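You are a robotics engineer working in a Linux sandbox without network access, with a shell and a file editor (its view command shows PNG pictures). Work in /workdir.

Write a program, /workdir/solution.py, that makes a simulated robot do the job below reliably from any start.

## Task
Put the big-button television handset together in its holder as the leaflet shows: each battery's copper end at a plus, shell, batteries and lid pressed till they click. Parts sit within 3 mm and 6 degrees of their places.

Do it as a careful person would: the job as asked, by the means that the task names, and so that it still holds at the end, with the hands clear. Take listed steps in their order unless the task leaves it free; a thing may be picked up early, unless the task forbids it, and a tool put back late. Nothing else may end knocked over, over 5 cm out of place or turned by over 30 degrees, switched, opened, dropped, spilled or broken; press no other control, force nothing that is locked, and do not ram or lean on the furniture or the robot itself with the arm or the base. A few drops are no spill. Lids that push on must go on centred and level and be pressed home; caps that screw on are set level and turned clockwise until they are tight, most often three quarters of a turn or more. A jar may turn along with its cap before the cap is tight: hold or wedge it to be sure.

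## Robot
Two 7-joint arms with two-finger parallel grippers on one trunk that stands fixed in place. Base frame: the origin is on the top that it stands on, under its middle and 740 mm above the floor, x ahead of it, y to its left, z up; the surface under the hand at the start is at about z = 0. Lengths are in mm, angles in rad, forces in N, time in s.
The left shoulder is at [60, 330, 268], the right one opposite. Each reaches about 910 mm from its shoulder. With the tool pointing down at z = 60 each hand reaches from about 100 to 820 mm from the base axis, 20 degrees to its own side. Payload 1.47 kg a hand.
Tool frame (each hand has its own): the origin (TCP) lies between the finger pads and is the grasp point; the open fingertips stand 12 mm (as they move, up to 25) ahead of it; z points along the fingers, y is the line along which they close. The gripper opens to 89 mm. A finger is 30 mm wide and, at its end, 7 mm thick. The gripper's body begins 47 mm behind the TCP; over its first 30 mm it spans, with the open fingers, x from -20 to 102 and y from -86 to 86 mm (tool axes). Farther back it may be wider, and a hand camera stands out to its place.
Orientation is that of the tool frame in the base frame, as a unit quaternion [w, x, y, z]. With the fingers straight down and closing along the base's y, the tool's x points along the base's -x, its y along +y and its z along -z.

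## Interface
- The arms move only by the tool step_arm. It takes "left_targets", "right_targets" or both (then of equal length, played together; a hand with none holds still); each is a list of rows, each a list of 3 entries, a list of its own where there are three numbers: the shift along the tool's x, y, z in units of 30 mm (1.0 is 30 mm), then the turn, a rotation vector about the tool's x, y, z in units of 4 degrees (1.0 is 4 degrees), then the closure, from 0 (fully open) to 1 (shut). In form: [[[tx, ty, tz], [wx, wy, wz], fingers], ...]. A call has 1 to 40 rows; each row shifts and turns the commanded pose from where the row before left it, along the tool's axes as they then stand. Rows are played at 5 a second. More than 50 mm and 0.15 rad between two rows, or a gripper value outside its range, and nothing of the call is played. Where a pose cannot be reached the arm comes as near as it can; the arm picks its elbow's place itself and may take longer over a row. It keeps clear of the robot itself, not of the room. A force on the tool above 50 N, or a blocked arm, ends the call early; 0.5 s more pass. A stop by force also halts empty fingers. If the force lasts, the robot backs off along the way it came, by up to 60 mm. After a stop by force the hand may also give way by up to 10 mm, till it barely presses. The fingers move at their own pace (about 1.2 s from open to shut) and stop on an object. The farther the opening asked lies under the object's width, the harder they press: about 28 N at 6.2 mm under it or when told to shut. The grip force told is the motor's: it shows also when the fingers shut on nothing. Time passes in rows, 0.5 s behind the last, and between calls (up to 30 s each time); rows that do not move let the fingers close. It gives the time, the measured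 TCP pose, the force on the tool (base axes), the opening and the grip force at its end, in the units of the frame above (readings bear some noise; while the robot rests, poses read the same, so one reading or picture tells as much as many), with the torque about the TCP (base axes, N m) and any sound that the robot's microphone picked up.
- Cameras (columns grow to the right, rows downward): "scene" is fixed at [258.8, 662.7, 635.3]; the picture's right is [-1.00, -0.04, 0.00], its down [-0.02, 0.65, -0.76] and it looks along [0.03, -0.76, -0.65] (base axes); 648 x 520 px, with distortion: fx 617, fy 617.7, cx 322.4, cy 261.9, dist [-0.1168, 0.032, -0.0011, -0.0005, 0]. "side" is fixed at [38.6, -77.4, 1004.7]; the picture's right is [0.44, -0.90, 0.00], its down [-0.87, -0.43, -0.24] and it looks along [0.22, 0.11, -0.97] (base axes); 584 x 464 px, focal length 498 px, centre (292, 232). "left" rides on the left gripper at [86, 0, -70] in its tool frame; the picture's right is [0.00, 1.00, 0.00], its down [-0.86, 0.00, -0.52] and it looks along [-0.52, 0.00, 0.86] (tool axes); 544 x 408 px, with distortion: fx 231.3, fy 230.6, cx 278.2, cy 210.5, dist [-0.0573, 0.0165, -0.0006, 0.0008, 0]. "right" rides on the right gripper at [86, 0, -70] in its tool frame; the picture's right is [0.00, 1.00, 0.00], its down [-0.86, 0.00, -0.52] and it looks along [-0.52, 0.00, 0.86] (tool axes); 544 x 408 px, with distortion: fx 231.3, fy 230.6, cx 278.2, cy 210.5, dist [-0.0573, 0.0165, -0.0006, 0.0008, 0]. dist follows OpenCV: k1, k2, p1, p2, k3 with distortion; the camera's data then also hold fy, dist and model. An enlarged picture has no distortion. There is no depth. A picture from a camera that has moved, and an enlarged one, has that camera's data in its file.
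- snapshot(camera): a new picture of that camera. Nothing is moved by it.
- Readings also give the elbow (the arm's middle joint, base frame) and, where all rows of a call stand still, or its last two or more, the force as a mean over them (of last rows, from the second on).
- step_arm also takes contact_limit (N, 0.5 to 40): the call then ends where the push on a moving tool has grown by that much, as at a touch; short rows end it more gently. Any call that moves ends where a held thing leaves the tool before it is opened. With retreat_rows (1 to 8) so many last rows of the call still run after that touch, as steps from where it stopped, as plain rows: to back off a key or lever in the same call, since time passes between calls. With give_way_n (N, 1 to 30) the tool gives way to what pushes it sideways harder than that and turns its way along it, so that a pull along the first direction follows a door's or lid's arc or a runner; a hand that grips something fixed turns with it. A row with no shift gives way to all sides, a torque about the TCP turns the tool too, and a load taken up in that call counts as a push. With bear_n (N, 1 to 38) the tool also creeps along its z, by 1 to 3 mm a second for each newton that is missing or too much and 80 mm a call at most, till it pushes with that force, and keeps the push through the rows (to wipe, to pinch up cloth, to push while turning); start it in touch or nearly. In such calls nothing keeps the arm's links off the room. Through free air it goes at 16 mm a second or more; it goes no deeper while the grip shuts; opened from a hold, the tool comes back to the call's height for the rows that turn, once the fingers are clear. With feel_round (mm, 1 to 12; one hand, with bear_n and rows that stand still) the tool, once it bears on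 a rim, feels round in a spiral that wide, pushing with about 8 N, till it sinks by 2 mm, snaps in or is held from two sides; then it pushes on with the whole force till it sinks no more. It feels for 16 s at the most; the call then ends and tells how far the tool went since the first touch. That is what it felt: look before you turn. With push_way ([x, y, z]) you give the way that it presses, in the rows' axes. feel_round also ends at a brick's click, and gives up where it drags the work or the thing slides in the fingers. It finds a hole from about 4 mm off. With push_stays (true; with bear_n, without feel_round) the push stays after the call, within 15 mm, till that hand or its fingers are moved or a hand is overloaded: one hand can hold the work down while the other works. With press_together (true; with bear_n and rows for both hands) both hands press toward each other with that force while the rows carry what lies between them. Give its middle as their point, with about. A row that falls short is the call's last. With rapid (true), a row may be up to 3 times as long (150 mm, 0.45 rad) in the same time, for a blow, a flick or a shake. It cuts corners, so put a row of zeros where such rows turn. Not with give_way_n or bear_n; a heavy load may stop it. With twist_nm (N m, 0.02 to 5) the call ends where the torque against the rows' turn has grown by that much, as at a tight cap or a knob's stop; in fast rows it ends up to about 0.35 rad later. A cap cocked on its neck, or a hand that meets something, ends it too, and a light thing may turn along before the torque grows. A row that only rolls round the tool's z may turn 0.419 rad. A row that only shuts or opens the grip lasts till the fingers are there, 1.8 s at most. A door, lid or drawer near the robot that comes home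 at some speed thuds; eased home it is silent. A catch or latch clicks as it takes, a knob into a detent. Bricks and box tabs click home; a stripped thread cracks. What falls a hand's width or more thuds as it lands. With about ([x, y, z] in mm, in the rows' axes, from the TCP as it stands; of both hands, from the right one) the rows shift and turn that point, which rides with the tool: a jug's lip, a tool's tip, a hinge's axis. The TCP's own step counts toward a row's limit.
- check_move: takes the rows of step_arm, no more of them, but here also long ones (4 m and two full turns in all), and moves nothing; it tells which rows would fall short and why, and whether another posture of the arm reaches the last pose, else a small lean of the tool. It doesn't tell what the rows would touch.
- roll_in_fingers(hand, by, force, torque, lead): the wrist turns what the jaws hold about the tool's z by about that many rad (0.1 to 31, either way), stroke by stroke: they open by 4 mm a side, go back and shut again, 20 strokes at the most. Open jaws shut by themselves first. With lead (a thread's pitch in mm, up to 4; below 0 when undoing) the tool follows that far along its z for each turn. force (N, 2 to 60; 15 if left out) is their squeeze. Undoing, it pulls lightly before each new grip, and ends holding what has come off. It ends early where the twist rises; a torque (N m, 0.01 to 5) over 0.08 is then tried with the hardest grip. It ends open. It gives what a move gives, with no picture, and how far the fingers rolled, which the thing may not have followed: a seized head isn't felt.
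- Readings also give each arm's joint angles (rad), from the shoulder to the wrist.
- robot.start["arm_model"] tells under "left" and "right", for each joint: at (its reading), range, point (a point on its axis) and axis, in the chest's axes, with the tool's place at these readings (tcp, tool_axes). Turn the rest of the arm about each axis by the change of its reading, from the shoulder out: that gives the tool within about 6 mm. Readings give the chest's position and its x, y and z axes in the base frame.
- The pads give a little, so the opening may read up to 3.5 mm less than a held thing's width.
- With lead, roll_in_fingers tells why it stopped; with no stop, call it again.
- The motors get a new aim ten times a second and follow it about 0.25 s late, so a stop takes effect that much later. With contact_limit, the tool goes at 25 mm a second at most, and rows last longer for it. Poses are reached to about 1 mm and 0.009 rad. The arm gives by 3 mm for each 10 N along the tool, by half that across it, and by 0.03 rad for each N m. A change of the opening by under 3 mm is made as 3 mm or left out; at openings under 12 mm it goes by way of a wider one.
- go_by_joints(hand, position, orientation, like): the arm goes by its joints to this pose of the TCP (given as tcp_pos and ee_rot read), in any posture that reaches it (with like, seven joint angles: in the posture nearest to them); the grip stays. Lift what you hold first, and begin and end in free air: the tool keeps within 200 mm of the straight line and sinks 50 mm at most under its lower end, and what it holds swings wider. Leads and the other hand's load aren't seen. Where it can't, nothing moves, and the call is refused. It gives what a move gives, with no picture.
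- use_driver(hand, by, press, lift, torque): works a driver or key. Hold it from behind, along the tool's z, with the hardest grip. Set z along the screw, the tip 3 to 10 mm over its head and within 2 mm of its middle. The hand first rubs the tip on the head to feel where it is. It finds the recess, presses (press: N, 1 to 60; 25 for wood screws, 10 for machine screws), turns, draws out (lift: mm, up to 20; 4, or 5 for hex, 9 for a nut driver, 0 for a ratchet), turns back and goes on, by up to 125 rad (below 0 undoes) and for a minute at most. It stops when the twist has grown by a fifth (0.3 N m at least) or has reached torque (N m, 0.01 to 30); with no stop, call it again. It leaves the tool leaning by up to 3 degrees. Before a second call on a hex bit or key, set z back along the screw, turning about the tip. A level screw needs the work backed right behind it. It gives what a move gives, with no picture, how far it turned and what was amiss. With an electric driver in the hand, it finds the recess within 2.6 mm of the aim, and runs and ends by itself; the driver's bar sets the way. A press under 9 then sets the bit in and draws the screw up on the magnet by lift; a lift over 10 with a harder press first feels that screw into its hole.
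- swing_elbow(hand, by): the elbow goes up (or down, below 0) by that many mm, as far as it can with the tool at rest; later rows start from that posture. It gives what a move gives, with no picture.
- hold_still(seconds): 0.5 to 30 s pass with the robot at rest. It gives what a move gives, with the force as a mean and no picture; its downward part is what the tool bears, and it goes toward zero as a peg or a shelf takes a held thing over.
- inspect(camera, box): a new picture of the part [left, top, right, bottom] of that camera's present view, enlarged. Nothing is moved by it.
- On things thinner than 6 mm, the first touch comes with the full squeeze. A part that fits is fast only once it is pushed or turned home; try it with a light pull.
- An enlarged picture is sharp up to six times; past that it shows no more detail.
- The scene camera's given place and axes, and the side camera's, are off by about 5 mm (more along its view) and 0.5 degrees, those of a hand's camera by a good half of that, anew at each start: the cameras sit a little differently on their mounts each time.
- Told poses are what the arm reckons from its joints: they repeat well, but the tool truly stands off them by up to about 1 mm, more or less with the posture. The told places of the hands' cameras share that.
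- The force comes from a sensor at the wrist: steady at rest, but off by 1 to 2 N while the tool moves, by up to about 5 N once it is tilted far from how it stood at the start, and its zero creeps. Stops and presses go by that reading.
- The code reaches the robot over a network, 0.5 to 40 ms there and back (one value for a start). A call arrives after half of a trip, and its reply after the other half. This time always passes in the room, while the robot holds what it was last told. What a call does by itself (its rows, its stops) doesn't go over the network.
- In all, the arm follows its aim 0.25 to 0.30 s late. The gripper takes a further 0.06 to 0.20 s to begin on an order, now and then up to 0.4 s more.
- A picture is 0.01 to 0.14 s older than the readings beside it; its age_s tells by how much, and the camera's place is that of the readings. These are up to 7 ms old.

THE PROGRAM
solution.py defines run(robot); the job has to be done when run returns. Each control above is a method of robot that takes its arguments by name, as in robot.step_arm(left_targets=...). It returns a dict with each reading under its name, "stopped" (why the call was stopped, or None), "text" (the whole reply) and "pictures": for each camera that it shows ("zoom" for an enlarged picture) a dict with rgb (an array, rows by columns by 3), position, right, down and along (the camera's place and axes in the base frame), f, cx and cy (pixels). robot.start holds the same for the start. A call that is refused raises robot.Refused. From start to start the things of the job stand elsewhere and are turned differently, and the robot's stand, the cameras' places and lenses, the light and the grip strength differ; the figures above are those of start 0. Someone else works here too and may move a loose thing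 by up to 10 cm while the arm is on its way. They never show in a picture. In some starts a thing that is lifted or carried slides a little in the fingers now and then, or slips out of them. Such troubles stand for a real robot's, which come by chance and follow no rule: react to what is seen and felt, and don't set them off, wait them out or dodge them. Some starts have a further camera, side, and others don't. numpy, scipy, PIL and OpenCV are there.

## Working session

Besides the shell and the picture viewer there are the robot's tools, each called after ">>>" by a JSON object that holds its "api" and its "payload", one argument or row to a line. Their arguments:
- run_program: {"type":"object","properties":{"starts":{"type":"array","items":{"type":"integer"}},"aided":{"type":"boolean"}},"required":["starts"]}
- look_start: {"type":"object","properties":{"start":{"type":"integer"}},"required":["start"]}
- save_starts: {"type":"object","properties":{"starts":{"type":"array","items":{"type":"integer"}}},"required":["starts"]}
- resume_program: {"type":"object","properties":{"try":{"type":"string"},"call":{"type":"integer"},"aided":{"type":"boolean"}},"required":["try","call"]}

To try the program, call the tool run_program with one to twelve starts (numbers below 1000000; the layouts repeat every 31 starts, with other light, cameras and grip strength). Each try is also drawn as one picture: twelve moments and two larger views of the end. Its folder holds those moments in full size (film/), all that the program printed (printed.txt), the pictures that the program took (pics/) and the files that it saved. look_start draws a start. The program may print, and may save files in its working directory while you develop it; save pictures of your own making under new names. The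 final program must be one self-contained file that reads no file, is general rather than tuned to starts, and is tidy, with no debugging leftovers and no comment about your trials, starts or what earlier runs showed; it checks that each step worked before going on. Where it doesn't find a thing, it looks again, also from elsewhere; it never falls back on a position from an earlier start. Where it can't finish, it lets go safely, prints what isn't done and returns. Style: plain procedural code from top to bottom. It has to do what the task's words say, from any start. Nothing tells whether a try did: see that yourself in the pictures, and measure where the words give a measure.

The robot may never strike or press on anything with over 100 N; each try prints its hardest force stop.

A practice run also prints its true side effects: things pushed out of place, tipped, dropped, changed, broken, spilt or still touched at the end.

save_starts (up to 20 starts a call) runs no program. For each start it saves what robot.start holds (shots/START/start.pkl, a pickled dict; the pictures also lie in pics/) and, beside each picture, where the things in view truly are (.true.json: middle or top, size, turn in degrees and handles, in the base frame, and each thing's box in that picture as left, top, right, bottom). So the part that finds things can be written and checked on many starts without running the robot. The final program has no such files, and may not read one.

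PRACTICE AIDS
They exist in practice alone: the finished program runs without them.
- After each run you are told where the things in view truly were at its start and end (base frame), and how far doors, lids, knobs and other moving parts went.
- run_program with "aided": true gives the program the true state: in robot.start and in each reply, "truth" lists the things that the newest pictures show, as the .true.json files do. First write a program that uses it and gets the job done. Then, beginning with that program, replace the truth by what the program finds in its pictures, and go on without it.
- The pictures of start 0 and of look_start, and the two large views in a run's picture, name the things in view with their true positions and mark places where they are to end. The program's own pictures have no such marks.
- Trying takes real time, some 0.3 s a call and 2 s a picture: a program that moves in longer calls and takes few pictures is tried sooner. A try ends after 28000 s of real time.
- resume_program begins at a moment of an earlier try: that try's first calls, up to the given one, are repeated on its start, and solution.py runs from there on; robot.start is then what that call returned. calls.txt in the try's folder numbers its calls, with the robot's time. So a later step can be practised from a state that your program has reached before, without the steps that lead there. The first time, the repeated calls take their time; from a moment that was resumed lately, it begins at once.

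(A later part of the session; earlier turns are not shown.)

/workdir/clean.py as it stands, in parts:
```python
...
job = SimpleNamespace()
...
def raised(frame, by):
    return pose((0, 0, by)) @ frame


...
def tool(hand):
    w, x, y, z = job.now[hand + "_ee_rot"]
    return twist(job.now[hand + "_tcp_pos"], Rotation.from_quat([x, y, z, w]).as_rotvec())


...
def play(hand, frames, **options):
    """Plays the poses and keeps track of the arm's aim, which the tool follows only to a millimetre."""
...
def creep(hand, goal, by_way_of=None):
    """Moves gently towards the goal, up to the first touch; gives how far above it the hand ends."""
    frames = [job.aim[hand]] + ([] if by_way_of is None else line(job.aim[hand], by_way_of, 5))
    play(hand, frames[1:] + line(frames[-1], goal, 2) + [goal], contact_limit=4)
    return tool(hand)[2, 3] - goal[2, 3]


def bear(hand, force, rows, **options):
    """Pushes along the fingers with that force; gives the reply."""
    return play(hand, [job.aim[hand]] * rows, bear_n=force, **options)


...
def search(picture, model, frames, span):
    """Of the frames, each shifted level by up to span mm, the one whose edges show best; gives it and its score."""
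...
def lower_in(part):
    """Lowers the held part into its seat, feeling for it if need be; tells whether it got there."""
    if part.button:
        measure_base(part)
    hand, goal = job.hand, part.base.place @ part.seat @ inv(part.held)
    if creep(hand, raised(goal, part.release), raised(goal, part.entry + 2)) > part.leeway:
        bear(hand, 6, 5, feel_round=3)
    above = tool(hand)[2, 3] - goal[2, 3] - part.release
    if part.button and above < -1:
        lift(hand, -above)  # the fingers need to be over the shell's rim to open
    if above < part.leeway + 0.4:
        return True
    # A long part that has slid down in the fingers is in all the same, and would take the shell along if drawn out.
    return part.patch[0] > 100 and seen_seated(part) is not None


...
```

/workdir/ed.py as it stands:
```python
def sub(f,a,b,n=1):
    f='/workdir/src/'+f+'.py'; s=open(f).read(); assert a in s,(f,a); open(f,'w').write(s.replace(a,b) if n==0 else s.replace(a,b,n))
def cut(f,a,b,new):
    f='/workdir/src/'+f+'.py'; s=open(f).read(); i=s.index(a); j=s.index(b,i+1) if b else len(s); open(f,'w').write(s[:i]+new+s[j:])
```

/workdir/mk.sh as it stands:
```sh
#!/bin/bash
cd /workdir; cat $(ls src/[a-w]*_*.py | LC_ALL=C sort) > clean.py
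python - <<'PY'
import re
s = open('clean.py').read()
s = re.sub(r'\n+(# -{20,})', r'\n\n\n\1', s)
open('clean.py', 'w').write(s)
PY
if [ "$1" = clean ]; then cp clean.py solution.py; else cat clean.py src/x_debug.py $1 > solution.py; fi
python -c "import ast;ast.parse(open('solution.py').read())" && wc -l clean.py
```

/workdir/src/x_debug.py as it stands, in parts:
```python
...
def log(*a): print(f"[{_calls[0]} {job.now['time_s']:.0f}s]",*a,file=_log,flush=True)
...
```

```bash
cd /workdir; python - <<'E'
import re,glob
for f in sorted(glob.glob('runs/05[4-9]*/log.txt')+glob.glob('runs/06*/log.txt')):
    L=open(f).read().split('\n'); name=''
    for i,l in enumerate(L):
        m=re.search(r'==== plan ([a-z ]+?) (left|right)',l)
        if m: name=m[1]
        if 'bear/lower_in' in l:
            c=L[i-1]
            t=lambda x:int(re.search(r' (\d+)s\]',x)[1]); p=lambda x:re.search(r'\((.*?) y',x)[1]
            print(name.ljust(15),f[5:-8].ljust(13),t(l)-t(c),'s',p(c).ljust(20),'->',p(l).ljust(20),re.search(r'F (\[.*?\])',l)[1],l.split('3} ')[1].replace('stopped in row 5','').replace("the left tool went since the first touch",'').replace("the right tool went since the first touch",'')[-70:], 'FAILED' if 'FAILED' in L[i+1]+L[i+2] else '')
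E

```

```text
first rocker    054_start100  3 s 39.89,14.11,51.43    -> 41.29,13.81,45.83    [-0.1  0.7  0.5] nk and bears again, or is held from two sides {'': [-0.2, -1.8, -5.4]} 
second rocker   054_start102  17 s 40.04,-12.60,49.29   -> 40.24,-11.60,47.89   [ 0.8 -0.4  6. ]  {'': [0.5, -1.0, -0.1]} 
round button    054_start102  6 s 73.27,11.89,50.59    -> 74.77,12.10,45.39    [-0.1  0.8  0.6] sank and bears again, or is held from two sides {'': [0.1, -1.5, 0.0]} 
yellow button   054_start102  6 s -58.53,12.43,50.69   -> -56.93,11.83,45.19   [1.1 0.4 0.6] ank and bears again, or is held from two sides {'': [-1.4, -2.4, 0.1]} 
green button    054_start103  4 s -31.50,-11.89,50.73  -> -31.30,-13.49,44.53  [ 0.9 -0.9  1.3] ank and bears again, or is held from two sides {'': [-1.7, 0.3, -5.9]} 
blue button     054_start103  7 s -59.60,-12.05,50.33  -> -57.70,-12.25,45.63  [-0.2  0.2  0.3] nk and bears again, or is held from two sides {'': [-0.8, -1.6, -0.1]} 
back shell      054_start103  7 s 0.92,1.16,56.03      -> 0.52,1.06,51.73      [-1.4  3.8  4.3] in, or is held from two sides {'': [-0.4, 0.5, -4.4], 'heard': 'snap'} 
big button      054_start104  3 s 2.02,-0.43,50.62     -> 1.02,-1.03,45.02     [-0.3  0.3  0.3] ank and bears again, or is held from two sides {'': [-1.1, 1.8, -5.3]} 
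orange button   054_start104  9 s -29.86,11.80,51.02   -> -30.17,10.40,47.92   [0.1 0.4 0.8] ank and bears again, or is held from two sides {'': [-1.2, 0.4, -3.1]} 
green button    054_start104  6 s -29.39,-13.90,51.12  -> -32.29,-14.60,48.12  [-0.1  0.6  1. ] ank and bears again, or is held from two sides {'': [-0.7, 2.8, -3.0]} 
blue button     054_start104  10 s -57.39,-12.18,51.42  -> -58.09,-11.97,47.92  [-0.5  0.5  1.3] ank and bears again, or is held from two sides {'': [-0.2, 0.9, -3.5]} 
circuit board   054_start104  3 s -2.08,0.97,61.32     -> -2.48,0.27,56.22     [0.1 0.7 0.4] ank and bears again, or is held from two sides {'': [-1.1, 0.6, -5.2]} 
round button    054_start108  13 s 72.72,10.71,50.22    -> 72.72,10.21,45.82    [-0.5  0.6  1.9] ank and bears again, or is held from two sides {'': [-0.8, 0.3, -1.9]} 
green button    054_start108  3 s -28.89,-11.61,50.72  -> -29.79,-12.40,45.22  [-0.9  0.6  1. ] ank and bears again, or is held from two sides {'': [-0.5, 0.6, -5.5]} 
yellow button   054_start108  3 s -57.47,13.33,49.92   -> -57.87,12.03,44.42   [-0.7  0.8  1. ] ank and bears again, or is held from two sides {'': [-1.4, 0.5, -5.5]} 
blue button     054_start108  7 s -57.69,-11.97,49.52  -> -57.09,-13.57,44.52  [-0.8  0.8  0.5] ank and bears again, or is held from two sides {'': [-2.1, -0.3, 0.0]} 
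big button      054_start109  2 s 1.61,0.60,49.65      -> 0.81,0.50,44.45      [-0.3 -0.1  0.2] ank and bears again, or is held from two sides {'': [-0.6, 1.0, -5.0]} 
first rocker    054_start109  3 s 39.54,14.14,51.55    -> 39.24,13.14,45.45    [-0.3  0.   0.6] ank and bears again, or is held from two sides {'': [-1.1, 0.5, -5.8]} 
second rocker   054_start109  3 s 39.19,-11.56,51.15   -> 38.99,-11.86,45.45   [-0.4 -0.4  0.5] ank and bears again, or is held from two sides {'': [-0.3, 0.5, -5.8]} 
orange button   054_start109  3 s -30.86,13.06,51.05   -> -31.07,12.06,45.15   [ 0.  -0.8  1.1] ank and bears again, or is held from two sides {'': [-0.9, 0.3, -5.7]} 
green button    054_start109  11 s -30.11,-12.55,50.85  -> -30.31,-14.34,47.55  [-0.2 -0.1  1.5] ank and bears again, or is held from two sides {'': [-1.8, 0.5, -3.3]} 
yellow button   054_start109  10 s -57.27,12.90,51.25   -> -57.47,12.00,47.75   [-0.1  0.7  1.3] ank and bears again, or is held from two sides {'': [-1.1, 0.4, -3.4]} 
blue button     054_start109  9 s -57.01,-10.60,50.45  -> -57.41,-12.80,47.75  [0.4 0.2 0.8] ank and bears again, or is held from two sides {'': [-2.3, 0.4, -2.6]} 
circuit board   054_start109  17 s -1.59,0.41,60.85     -> -3.79,0.01,54.95     [-5.2 -3.   7.8]  {'': [-0.6, 2.1, -0.5]} 
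first rocker    054_start111  4 s 39.20,13.08,50.60    -> 39.00,12.28,45.00    [-0.2 -0.5  0.6] ank and bears again, or is held from two sides {'': [-1.0, 0.1, -5.6]} 
green button    054_start111  6 s -31.47,-12.09,49.40  -> -29.27,-12.79,44.50  [0.1 0.7 0.9] ank and bears again, or is held from two sides {'': [-0.8, -2.0, 0.0]} 
yellow button   054_start111  4 s -58.20,12.49,50.40   -> -56.40,11.89,44.30   [0.2 1.1 0.7] nk and bears again, or is held from two sides {'': [-0.6, -1.8, -6.3]} 
blue button     054_start111  3 s -57.17,-12.41,50.10  -> -57.18,-11.91,44.80  [-0.1  0.   0.6] ank and bears again, or is held from two sides {'': [0.3, -0.5, -5.1]} 
round button    054_start112  3 s 72.68,11.55,49.61    -> 72.78,10.55,44.01    [-0.6 -0.1  0.6] nk and bears again, or is held from two sides {'': [-1.3, -0.3, -5.5]} 
orange button   054_start112  7 s -29.92,12.97,51.11   -> -28.52,12.97,45.41   [-0.4  0.2  0.5] ank and bears again, or is held from two sides {'': [0.1, -2.2, -0.4]} 
back shell      054_start112  10 s 1.48,-0.54,55.61     -> 0.18,-0.14,52.91     [ 0.3  0.4 -0.1] ank and bears again, or is held from two sides {'': [-0.2, 0.6, -2.6]} 
battery lid     054_start112  5 s -49.72,0.78,68.91    -> -47.12,0.28,66.91    [-0.8  1.2  0.7] ank and bears again, or is held from two sides {'': [-0.2, -2.2, 0.3]} 
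green button    054_start113  7 s -30.90,-12.68,49.65  -> -29.40,-11.97,44.85  [-0.1  1.   0.6] sank and bears again, or is held from two sides {'': [0.1, -2.3, 0.0]} 
battery lid     054_start113  11 s -50.72,0.79,69.05    -> -47.02,-1.11,67.05   [1.8 0.4 0.3] nk and bears again, or is held from two sides {'': [-1.6, -3.3, -2.0]} 
second rocker   055_start107  11 s 39.34,-12.74,49.43   -> 39.34,-13.44,48.53   [-0.9 -0.2 -0.2] ank and bears again, or is held from two sides {'': [-1.5, -0.2, 0.4]} 
round button    055_start107  14 s 72.96,11.03,50.73    -> 74.36,10.23,45.93    [-0.7  0.5  0.7] nk and bears again, or is held from two sides {'': [-1.0, -1.6, -2.1]} 
green button    055_start107  3 s -29.96,-11.60,50.63  -> -29.76,-11.90,45.33  [-0.5  0.2  0.4] nk and bears again, or is held from two sides {'': [-0.6, -0.2, -5.3]} 
blue button     055_start107  6 s -58.16,-12.68,50.23  -> -56.96,-11.88,45.23  [-0.4  1.4  0.3] nk and bears again, or is held from two sides {'': [-0.3, -1.8, -0.1]} 
back shell      055_start107  7 s 0.05,0.58,56.63      -> 1.85,0.68,52.73      [-0.9  2.1  0.1] nk and bears again, or is held from two sides {'': [-0.3, -2.1, -4.0]} 
green button    057_start115  18 s -30.43,-12.24,51.82  -> -31.28,-12.52,48.12  [-0.2 -2.8  5.2]  {'': [-2.2, 0.8, 0.2]} 
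yellow button   057_start115  7 s -57.09,12.86,50.32   -> -57.52,10.46,47.82   [0.1 0.  1.1] nk and bears again, or is held from two sides {'': [-2.1, -1.6, -2.2]} 
back shell      057_start115  10 s 0.71,-0.02,55.42     -> 0.43,-1.72,52.52     [0.7 1.4 1.6] nk and bears again, or is held from two sides {'': [-1.8, -0.8, -2.7]} 
first rocker    057_start116  2 s 40.72,13.45,50.99    -> 40.72,12.89,45.79    [-0.2  0.1  0.5] nk and bears again, or is held from two sides {'': [-0.4, -0.4, -5.2]} 
second rocker   057_start116  3 s 40.98,-12.22,50.19   -> 41.19,-12.85,44.39   [-0.4  0.1  0.3] nk and bears again, or is held from two sides {'': [-0.6, -0.4, -5.4]} 
orange button   057_start116  3 s -28.50,13.65,50.49   -> -28.58,12.73,44.79   [-0.5  0.   0.5] nk and bears again, or is held from two sides {'': [-1.1, -0.4, -5.4]} 
blue button     057_start116  8 s -56.88,-11.42,49.79  -> -58.09,-13.32,47.69  [1.4 0.8 0.1] nk and bears again, or is held from two sides {'': [-2.3, -0.8, -1.8]} 
back shell      057_start116  17 s -0.55,-0.18,55.89    -> 0.58,0.52,52.89      [ 0.5 -4.2  5.3]  {'': [0.1, -0.1, 0.0]} 
big button      057_start119  18 s 2.00,0.23,50.22      -> 1.00,0.93,44.72      [-4.7 -6.4  5.5]  {'': [-0.1, 1.9, -0.3]} 
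round button    057_start119  3 s 73.08,11.36,50.22    -> 72.28,10.76,44.62    [-0.2 -0.4  0.2] ank and bears again, or is held from two sides {'': [-0.7, 0.9, -5.2]} 
orange button   057_start119  17 s -29.12,11.87,52.12   -> -31.72,10.87,48.12   [ 3.3 -1.7  4.1]  {'': [-1.5, 2.6, 0.1]} 
green button    057_start119  7 s -30.28,-12.43,50.12  -> -29.38,-10.53,48.02  [-0.2  0.   0.9] ank and bears again, or is held from two sides {'': [1.8, -0.3, -1.9]} 
blue button     057_start119  10 s -56.48,-12.48,51.22  -> -57.88,-13.18,47.92  [-0.7 -0.2  1.3] ank and bears again, or is held from two sides {'': [-0.7, 1.4, -3.2]} 
circuit board   057_start119  18 s -1.80,-0.88,60.02    -> -3.50,-0.38,54.52    [0.7 1.  6.8]  {'': [0.1, 2.0, -0.7]} 
back shell      057_start119  17 s -0.00,-0.37,55.82    -> -0.30,1.13,52.82     [-5.5  1.3  5.8]  {'': [1.1, 1.3, -0.1]} 
battery lid     057_start119  12 s -48.00,0.34,68.52    -> -50.80,-0.97,67.22   [ 0.5 -2.   0.9] ank and bears again, or is held from two sides {'': [-1.5, 2.9, -1.0]} 
big button      057_start120  2 s 1.61,-0.60,50.03     -> 1.41,-0.70,44.83     [-0.4 -0.1  0.2] nk and bears again, or is held from two sides {'': [-0.9, -0.4, -5.1]} 
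round button    057_start120  11 s 72.89,11.18,50.43    -> 73.59,10.68,45.03    [-0.2 -0.6  0.6] nk and bears again, or is held from two sides {'': [-0.9, -0.9, -4.8]} 
orange button   057_start120  8 s -29.91,12.97,49.73   -> -27.91,12.37,44.03   [-0.8  0.7  0.2] nk and bears again, or is held from two sides {'': [-1.1, -2.2, -0.2]} 
yellow button   057_start120  3 s -57.31,12.64,49.93   -> -57.31,13.44,44.83   [-0.3  0.   0. ] ank and bears again, or is held from two sides {'': [0.3, -0.4, -5.1]} 
green button    057_start121  7 s -29.50,-12.27,49.58  -> -29.40,-14.17,44.78  [0.1 0.2 0.5] ank and bears again, or is held from two sides {'': [-2.5, 0.3, -0.1]} 
yellow button   057_start121  7 s -58.44,12.18,50.28   -> -56.23,10.69,44.78   [1.  0.2 0.6] nk and bears again, or is held from two sides {'': [-1.8, -2.0, -0.4]} 
blue button     057_start121  5 s -56.30,-12.51,51.08  -> -58.00,-13.42,45.68  [ 0.3 -0.5  0.7] ank and bears again, or is held from two sides {'': [-1.5, 1.3, -5.4]} 
back shell      057_start121  10 s -0.12,0.17,57.08     -> -0.72,-0.73,52.98    [ 0.  -1.4  1.6] ank and bears again, or is held from two sides {'': [-0.7, 0.3, -2.7]} 
first rocker    057_start122  11 s 39.42,13.34,50.57    -> 40.52,11.74,44.47    [-0.6 -0.3  0.7] nk and bears again, or is held from two sides {'': [-2.3, -1.1, -6.0]} 
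orange button   057_start122  6 s -29.98,12.61,51.17   -> -30.78,10.41,45.07   [ 0.7 -0.1  1. ] ank and bears again, or is held from two sides {'': [-2.5, 0.6, -6.0]} 
green button    057_start122  4 s -31.11,-12.69,50.97  -> -29.91,-12.89,45.17  [-0.3 -0.3  0.9] nk and bears again, or is held from two sides {'': [-0.2, -1.3, -5.8]} 
blue button     057_start122  3 s -57.31,-12.46,50.67  -> -57.81,-12.16,44.77  [-0.3 -0.1  0.3] sank and bears again, or is held from two sides {'': [0.1, 0.1, -5.4]} 
back shell      057_start122  10 s 0.11,1.08,57.27      -> 1.80,-1.32,53.17     [0.1 0.8 0.8] nk and bears again, or is held from two sides {'': [-2.5, -1.8, -2.9]} 
battery lid     057_start122  17 s -49.49,0.43,66.37    -> -49.90,-0.77,65.17   [-1.5 -4.8  8.6]  {'': [-1.4, 0.5, 0.0]} 
first rocker    057_start124  7 s 40.06,12.15,49.67    -> 41.56,12.45,44.47    [0.4 0.9 0.9] sank and bears again, or is held from two sides {'': [0.0, -2.1, 0.1]} 
second rocker   057_start124  3 s 40.65,-11.55,50.17   -> 41.35,-12.15,44.27   [0.  0.  0.8] nk and bears again, or is held from two sides {'': [-0.9, -0.9, -5.9]} 
round button    057_start124  2 s 72.36,11.85,50.57    -> 72.76,12.15,45.27    [0.1 0.  0.6] ank and bears again, or is held from two sides {'': [0.2, -0.3, -5.1]} 
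orange button   057_start124  13 s -29.24,12.67,49.97   -> -27.74,12.87,44.87   [-0.1  0.5  0.2] nk and bears again, or is held from two sides {'': [-0.4, -1.7, -0.3]} 
green button    057_start124  3 s -29.15,-11.83,50.87  -> -28.75,-12.03,45.37  [-0.3  1.1  0.6] ank and bears again, or is held from two sides {'': [0.0, -0.3, -5.5]} 
blue button     057_start124  14 s -57.85,-11.53,49.97  -> -56.75,-14.63,44.47  [0.2 0.4 1. ] nk and bears again, or is held from two sides {'': [-3.0, -1.6, -0.4]} 
first rocker    057_start126  2 s 40.14,12.86,50.96    -> 39.74,12.26,45.46    [-0.2 -0.3  1.1] ank and bears again, or is held from two sides {'': [-1.1, 0.0, -5.3]} 
second rocker   057_start126  17 s 39.82,-12.04,50.26   -> 41.32,-14.14,44.26   [ 1.7 -2.4  9.2]  {'': [-2.3, -1.5, -0.6]} 
yellow button   057_start126  7 s -57.96,12.54,49.96   -> -56.26,13.24,44.56   [-0.3  1.   1. ] nk and bears again, or is held from two sides {'': [-0.2, -1.7, -0.1]} 
back shell      057_start126  12 s 0.33,1.39,56.26      -> -1.47,-1.21,53.66    [ 0.9 -1.4  0.9] ank and bears again, or is held from two sides {'': [-2.6, 1.5, -2.6]} 
battery lid     057_start126  8 s -50.47,-0.67,69.66   -> -47.47,-0.67,67.16   [-0.2  0.6  0.1] nk and bears again, or is held from two sides {'': [-0.3, -2.9, -2.2]} 
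first rocker    057_start127  9 s 40.13,12.82,49.70    -> 41.53,11.02,44.50    [0.4 0.5 0.2] nk and bears again, or is held from two sides {'': [-2.5, -1.9, -0.3]} 
second rocker   057_start127  15 s 40.46,-12.68,50.10   -> 41.66,-14.68,44.90   [-0.1  0.1 -0.2] nk and bears again, or is held from two sides {'': [-2.5, -1.8, -0.4]} 
orange button   057_start127  2 s -30.27,12.33,50.30   -> -28.97,12.44,44.50   [-0.2 -0.3  0.7] nk and bears again, or is held from two sides {'': [-0.1, -1.4, -5.5]} 
green button    057_start127  4 s -30.14,-11.37,50.70  -> -30.04,-11.57,44.80  [-0.6  0.   0.2] nk and bears again, or is held from two sides {'': [-0.8, -0.7, -5.7]} 
yellow button   057_start127  6 s -58.67,13.10,50.30   -> -56.47,13.20,44.80   [-0.1  1.3  0.7] nk and bears again, or is held from two sides {'': [-0.4, -2.4, -0.1]} 
battery lid     057_start127  17 s -49.46,0.21,68.60    -> -49.05,-2.19,67.20   [ 8.1 -3.9  5.9]  {'': [-2.9, -0.2, 0.5]} 
first rocker    057_start128  10 s 38.23,13.47,51.03    -> 42.53,11.46,47.83    [0.3 0.6 1.5] nk and bears again, or is held from two sides {'': [-2.0, -4.3, -3.3]} 
round button    057_start128  9 s 73.43,11.47,51.03    -> 75.52,10.26,47.63    [0.1 0.7 1.1] nk and bears again, or is held from two sides {'': [-1.7, -2.7, -3.4]} 
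green button    057_start128  3 s -29.44,-10.24,50.73  -> -29.74,-10.24,44.83  [-0.4  0.3  0.4] sank and bears again, or is held from two sides {'': [0.2, 0.6, -5.7]} 
yellow button   057_start128  3 s -57.47,14.44,51.33   -> -58.27,14.54,45.63   [-0.4  0.1  0.7] ank and bears again, or is held from two sides {'': [-0.3, 1.2, -5.5]} 
back shell      057_start128  6 s 0.30,1.58,55.73      -> 1.89,-0.53,55.83     [1.2 0.5 0.3] ank and bears again, or is held from two sides {'': [-2.3, -1.3, 0.5]} FAILED
back shell      057_start128  17 s 0.39,0.48,54.13      -> 0.50,1.78,52.33      [ 0.9 -0.3  5.5]  {'': [0.4, 0.7, -0.6]} 
battery lid     057_start128  7 s -48.61,0.42,69.43    -> -46.30,0.61,66.83    [0.3 0.7 0.5] nk and bears again, or is held from two sides {'': [-0.2, -2.8, -1.9]} 
second rocker   061_start124  4 s 39.40,-12.52,49.58   -> 39.30,-12.52,43.78   [-0.1 -0.4  0.9] nk and bears again, or is held from two sides {'': [-0.9, -0.4, -5.6]} 
green button    061_start124  3 s -31.00,-12.43,50.48  -> -30.80,-12.12,45.08  [-0.2 -0.2  0.7] ank and bears again, or is held from two sides {'': [0.0, -0.2, -5.3]} 
yellow button   061_start124  5 s -58.34,13.33,50.88   -> -58.93,11.23,45.08   [0.3 0.1 1. ] ank and bears again, or is held from two sides {'': [-2.6, 0.2, -5.8]} 
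blue button     061_start124  3 s -59.00,-12.87,49.88  -> -58.00,-11.87,44.68  [-0.3  0.3  0.7] ank and bears again, or is held from two sides {'': [0.9, -1.0, -5.0]} 
battery lid     061_start124  8 s -49.02,0.65,68.98    -> -49.11,-2.05,67.08   [ 1.8 -0.4  0.7] ank and bears again, or is held from two sides {'': [-2.8, 0.4, -1.9]} 
first rocker    061_start128  3 s 39.49,12.97,50.35    -> 39.49,12.57,44.85    [ 0.  -0.3  0.6] nk and bears again, or is held from two sides {'': [-0.9, -0.4, -5.3]} 
round button    061_start128  6 s 72.89,11.44,51.25    -> 72.39,9.54,45.55     [ 0.1 -0.4  0.4] ank and bears again, or is held from two sides {'': [-2.3, 0.4, -5.4]} 
green button    061_start128  4 s -29.47,-10.76,50.35  -> -28.96,-12.86,44.45  [-0.4  0.3  0.8] nk and bears again, or is held from two sides {'': [-2.0, -0.8, -5.8]} 
back shell      061_start128  17 s 0.11,-0.20,53.75     -> 1.61,0.30,52.05      [-3.8  2.3  6. ]  {'': [-0.7, 0.0, 0.0]} 
round button    061_start135  7 s 72.91,10.15,51.14    -> 73.01,12.25,44.94    [ 0.  -0.4  1.3] sank and bears again, or is held from two sides {'': [2.0, 0.8, -6.3]} 
yellow button   061_start135  10 s -58.49,12.53,49.54   -> -58.79,10.83,47.84   [ 0.4 -0.6  0.6] ank and bears again, or is held from two sides {'': [-1.7, 0.6, -0.3]} 
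blue button     061_start135  17 s -58.46,-12.57,50.54  -> -57.85,-10.87,48.14  [1.9 1.1 7.1]  {'': [0.7, 0.6, -0.2]} 
back shell      061_start135  10 s 0.48,0.36,57.34      -> 2.08,1.16,54.14      [0.1 0.9 1.5] ank and bears again, or is held from two sides {'': [0.8, -1.6, -2.0]} 
battery lid     061_start135  15 s -48.32,-0.30,67.24   -> -48.72,0.60,67.14    [-0.4  0.5  0.4]  sank and bears again, or is held from two sides {'': [0.8, 0.3, 0.1]} 
circuit board   062_start135  6 s -2.62,0.77,55.64     -> -0.72,0.27,55.64     [-0.1 -0.1  0.2] nk and bears again, or is held from two sides {'': [-0.9, -1.6, -0.2]} 
back shell      062_start135  17 s 0.08,0.06,55.14      -> -1.72,-0.73,53.24    [ 5.3 -8.1  4. ]  {'': [-1.3, 2.6, 0.1]} 
battery lid     062_start135  17 s -48.62,0.20,69.04    -> -49.82,1.31,67.04    [-1.4 -1.   7.3]  {'': [0.8, 1.0, 0.2]} 
back shell      063_start141  10 s 0.99,-0.13,55.03     -> 0.15,-1.26,53.13     [1.5 1.  1.4] nk and bears again, or is held from two sides {'': [-1.8, -0.3, -1.2]} 
big button      063_start142  17 s 2.50,1.32,49.97      -> 3.19,-0.29,44.67     [-2.1 -0.4  8.3]  {'': [-1.7, -1.3, -0.5]} 
round button    063_start142  7 s 73.85,11.90,50.27    -> 74.95,11.70,44.67    [-0.8  1.5  0.6] ank and bears again, or is held from two sides {'': [-0.2, -1.2, 0.0]} 
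battery lid     063_start142  17 s -49.10,0.75,68.47    -> -46.71,-0.66,66.57   [ 0.4  2.7 10.2]  {'': [-1.8, -2.5, 0.1]} 
first rocker    063_start143  18 s 40.27,12.91,51.07    -> 39.38,9.71,47.87     [ 1.  -0.3  4.3]  {'': [-2.8, 1.0, -0.1]} 
round button    063_start143  8 s 72.28,11.05,51.47    -> 74.58,9.15,47.17     [-0.4  0.7  1.1] nk and bears again, or is held from two sides {'': [-2.6, -2.6, -3.7]} 
green button    063_start143  8 s -29.80,-12.95,50.17  -> -28.40,-13.15,44.47  [0.2 0.8 0.3] nk and bears again, or is held from two sides {'': [-0.7, -1.8, -5.0]} 
yellow button   063_start143  3 s -56.93,12.12,50.67   -> -57.13,13.12,45.37   [-0.5 -0.4  0.7] ank and bears again, or is held from two sides {'': [0.2, -0.9, -5.1]} 
blue button     063_start143  3 s -58.20,-11.38,50.77  -> -57.30,-11.48,45.47  [-0.6  0.1  0.8] nk and bears again, or is held from two sides {'': [-0.2, -1.2, -5.3]} 
battery lid     063_start143  16 s -49.71,1.13,68.07    -> -40.91,-1.76,68.67   [ 0.7 -0.7  3.7]  {'': [-2.8, -8.9, 2.0]} FAILED
round button    063_start144  8 s 73.07,10.74,50.62    -> 73.67,12.34,47.62    [ 0.  -0.5  0.8] ank and bears again, or is held from two sides {'': [1.1, -1.0, -3.0]} 
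blue button     063_start144  12 s -58.13,-12.54,49.52  -> -58.43,-11.14,44.02  [-0.3  0.2  0.7] sank and bears again, or is held from two sides {'': [1.2, 0.2, -0.2]} 
second rocker   063_start145  7 s 39.74,-11.87,50.57   -> 41.14,-11.97,45.57   [0.4 1.6 0.1] nk and bears again, or is held from two sides {'': [-0.6, -1.5, -0.1]} 
orange button   063_start145  6 s -29.14,12.68,50.77   -> -27.74,10.68,47.77   [0.7 1.5 0. ] nk and bears again, or is held from two sides {'': [-2.1, -1.6, -0.2]} 
yellow button   063_start145  3 s -57.54,12.51,50.57   -> -56.74,13.31,44.97   [0.2 1.2 0.3] ank and bears again, or is held from two sides {'': [0.3, -1.4, -5.4]} 
blue button     063_start145  2 s -56.96,-11.49,50.57  -> -56.26,-11.70,44.77  [0.1 1.4 0.4] nk and bears again, or is held from two sides {'': [-0.3, -0.6, -5.6]} 
back shell      063_start145  8 s 0.95,0.06,54.87      -> 0.95,-1.04,52.67     [0.1 0.4 1.9] sank and bears again, or is held from two sides {'': [-1.7, 0.6, 0.0]} 
orange button   063_start146  17 s -30.30,13.67,49.01   -> -30.09,12.18,47.41   [-2.5 -3.3  6.1]  {'': [-1.8, -0.8, -0.7]} 
blue button     063_start146  17 s -57.63,-11.76,49.81  -> -58.69,-13.10,48.11  [ 1.6 -1.6  5.6]  {'': [-1.3, -0.1, 0.2]} 
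back shell      063_start146  11 s -1.11,0.69,56.81     -> -1.05,-0.51,53.11    [2.  0.1 0.8] nk and bears again, or is held from two sides {'': [-1.4, -0.7, -2.8]} 
second rocker   063_start147  8 s 40.90,-11.81,49.82   -> 41.05,-14.49,45.22   [0.3 0.  0.5] ank and bears again, or is held from two sides {'': [-2.1, -1.9, 0.1]} 
orange button   063_start147  8 s -28.89,11.62,50.52   -> -28.81,10.56,45.42   [0.1 0.  0.7] nk and bears again, or is held from two sides {'': [-1.5, -0.9, -4.8]} 
green button    063_start147  4 s -29.53,-12.99,51.42  -> -31.57,-14.05,44.92  [-0.5 -0.4  1.2] ank and bears again, or is held from two sides {'': [-2.4, 0.2, -6.2]} 
yellow button   063_start147  17 s -58.52,12.18,49.72   -> -59.93,11.47,47.92   [-0.9 -4.3  7.1]  {'': [-2.1, 0.4, 0.0]} 
blue button     063_start147  7 s -58.45,-11.72,50.42  -> -57.81,-13.63,48.02  [0.8 0.3 1. ] ank and bears again, or is held from two sides {'': [-1.2, -1.9, 0.3]} 
second rocker   063_start148  8 s 39.93,-11.55,50.91   -> 41.83,-13.15,47.91   [0.  0.6 1. ] nk and bears again, or is held from two sides {'': [-2.0, -2.6, -2.7]} 
round button    063_start148  9 s 73.54,11.32,50.81    -> 75.05,12.32,47.61    [-0.3  1.   0.6] ank and bears again, or is held from two sides {'': [0.1, -2.3, -2.9]} 
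orange button   063_start148  2 s -28.95,13.10,49.81   -> -27.95,13.40,44.51   [-0.5  0.1  0.4] ank and bears again, or is held from two sides {'': [0.0, -1.3, -5.2]} 
green button    063_start148  5 s -29.77,-11.20,51.11  -> -29.77,-13.90,45.21  [0.4 0.1 0.8] ank and bears again, or is held from two sides {'': [-2.7, 0.0, -5.9]} 
yellow button   063_start148  3 s -57.45,12.32,50.91   -> -56.95,13.42,44.81   [-0.5 -0.1  0.1] ank and bears again, or is held from two sides {'': [0.7, -1.0, -5.5]} 
blue button     063_start148  3 s -58.07,-11.78,50.31  -> -57.17,-12.08,44.81  [-0.4 -0.1  0.6] nk and bears again, or is held from two sides {'': [-0.6, -0.8, -5.5]} 
back shell      063_start148  5 s 0.84,0.88,54.51      -> 0.34,-0.82,50.21     [1.1 1.3 1.1] in, or is held from two sides {'': [-1.8, 0.4, -4.2], 'heard': 'snap'} 
first rocker    063_start149  3 s 39.16,12.88,50.64    -> 39.76,11.49,45.24    [-0.3 -0.3  0.7] nk and bears again, or is held from two sides {'': [-1.8, -1.0, -5.4]} 
second rocker   063_start149  2 s 40.08,-12.41,50.44   -> 40.88,-12.61,45.04   [-0.3 -0.1  0.9] nk and bears again, or is held from two sides {'': [-0.7, -1.2, -5.2]} 
round button    063_start149  9 s 72.56,11.51,50.64    -> 75.37,9.51,47.64     [-1.2  0.8  1.9] nk and bears again, or is held from two sides {'': [-2.1, -2.9, -2.8]} 
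orange button   063_start149  13 s -29.44,11.93,50.04   -> -27.94,12.63,48.04   [-1.   1.   0.5] sank and bears again, or is held from two sides {'': [0.0, -2.3, 0.0]} 
green button    063_start149  8 s -29.52,-12.17,49.34  -> -29.22,-14.47,48.04  [-0.1 -0.2  1.3] nk and bears again, or is held from two sides {'': [-2.5, -0.7, -1.4]} 
first rocker    063_start151  17 s 39.31,12.91,49.42    -> 39.22,12.21,43.92    [-2.1  2.   5.3]  {'': [-1.0, 0.1, -0.8]} 
second rocker   063_start151  8 s 39.94,-10.49,51.12   -> 40.84,-13.89,45.22   [0.3 0.5 0.6] nk and bears again, or is held from two sides {'': [-3.3, -0.8, -6.0]} 
green button    063_start151  8 s -30.26,-12.76,49.52  -> -28.66,-12.76,44.12  [0.  0.3 0.7] nk and bears again, or is held from two sides {'': [-0.5, -2.3, -0.2]} 
yellow button   063_start151  2 s -57.48,12.11,50.02   -> -57.89,13.11,44.62   [ 0.  -0.3  0.7] ank and bears again, or is held from two sides {'': [0.5, -0.6, -5.0]} 
blue button     063_start151  7 s -57.76,-11.59,50.72  -> -56.66,-14.38,44.82  [0.2 0.5 1. ] nk and bears again, or is held from two sides {'': [-2.7, -1.4, -5.9]} 
round button    063_start152  9 s 73.58,12.16,50.52    -> 73.90,8.26,47.02     [ 0.5 -0.5  0.9] nk and bears again, or is held from two sides {'': [-4.0, -0.6, -3.5]} 
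green button    063_start152  9 s -29.55,-13.73,49.92  -> -28.96,-12.53,44.62  [ 0.  -0.5  0.1] ank and bears again, or is held from two sides {'': [0.3, -1.1, -0.2]} 
back shell      063_start152  18 s -1.04,-0.34,55.12    -> 1.67,-2.12,53.02     [4.7 2.8 3.1]  {'': [-2.1, -2.3, 0.3]} 
blue button     063_start153  3 s -58.35,-12.06,50.46  -> -57.45,-11.76,44.76  [-0.1  0.8  0.7] ank and bears again, or is held from two sides {'': [0.3, -0.7, -5.2]} 
```

```bash
cd /workdir; rm -rf src_063; cp -r src src_063; python - <<'E'
from ed import *
sub('g_work','''    if creep(hand, raised(goal, part.release), raised(goal, part.entry + 2)) > part.leeway:
        bear(hand, 6, 5, feel_round=3)
    above = tool(hand)[2, 3] - goal[2, 3] - part.release
''','''    above = creep(hand, raised(goal, part.release), raised(goal, part.entry + 2))
    for feeling in ({}, {"feel_round": 3}):
        if above > part.leeway:
            bear(hand, 6, 5, **feeling)
            above = tool(hand)[2, 3] - goal[2, 3] - part.release
''')
sub('b_motion','''    """Pushes along the fingers with that force; gives the reply."""
    return play(hand, [job.aim[hand]] * rows, bear_n=force, **options)''','''    """Pushes along the fingers with that force."""
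    play(hand, [job.aim[hand]] * rows, bear_n=force, **options)''')
E
grep -n "bear(" src/*.py; ./mk.sh
cat > st.py <<'E'
import re,glob,sys,collections
C=collections.Counter()
for f in sorted(glob.glob(f'runs/{sys.argv[1]}*/log.txt')):
    L=open(f).read().split('\n'); name=''
    t=lambda x:int(re.search(r' (\d+)s\]',x)[1]); z=lambda x:float(re.search(r'\(.*?,.*?,(.*?) y',x)[1])
    for i,l in enumerate(L):
        m=re.search(r'==== plan ([a-z ]+?) (left|right)',l)
        if m: name='button' if 'button' in m[1] or 'rocker' in m[1] else m[1].split()[-1]
        if 'creep/lower_in' in l:
            b=[x for x in L[i+1:i+3] if 'bear/lower_in' in x]
            kind=['direct','push','feel'][len(b)]+(' timeout' if len(b)==2 and t(b[1])-t(b[0])>15 else '')+(' FAILED' if any('FAILED lower_in' in x for x in L[i+1:i+6]) else '')
            C[name,kind]+=1
            if ' ' in kind: print(f[5:-8],name,kind,l[:10],[z(x) for x in [l]+b])
print(sorted(C.items()))
E
```

```text
src/b_motion.py:222:def bear(hand, force, rows, **options):
src/g_work.py:248:            bear(hand, 6, 5, **feeling)
src/g_work.py:289:            bear(job.hand, force, 8)
1322 clean.py
```

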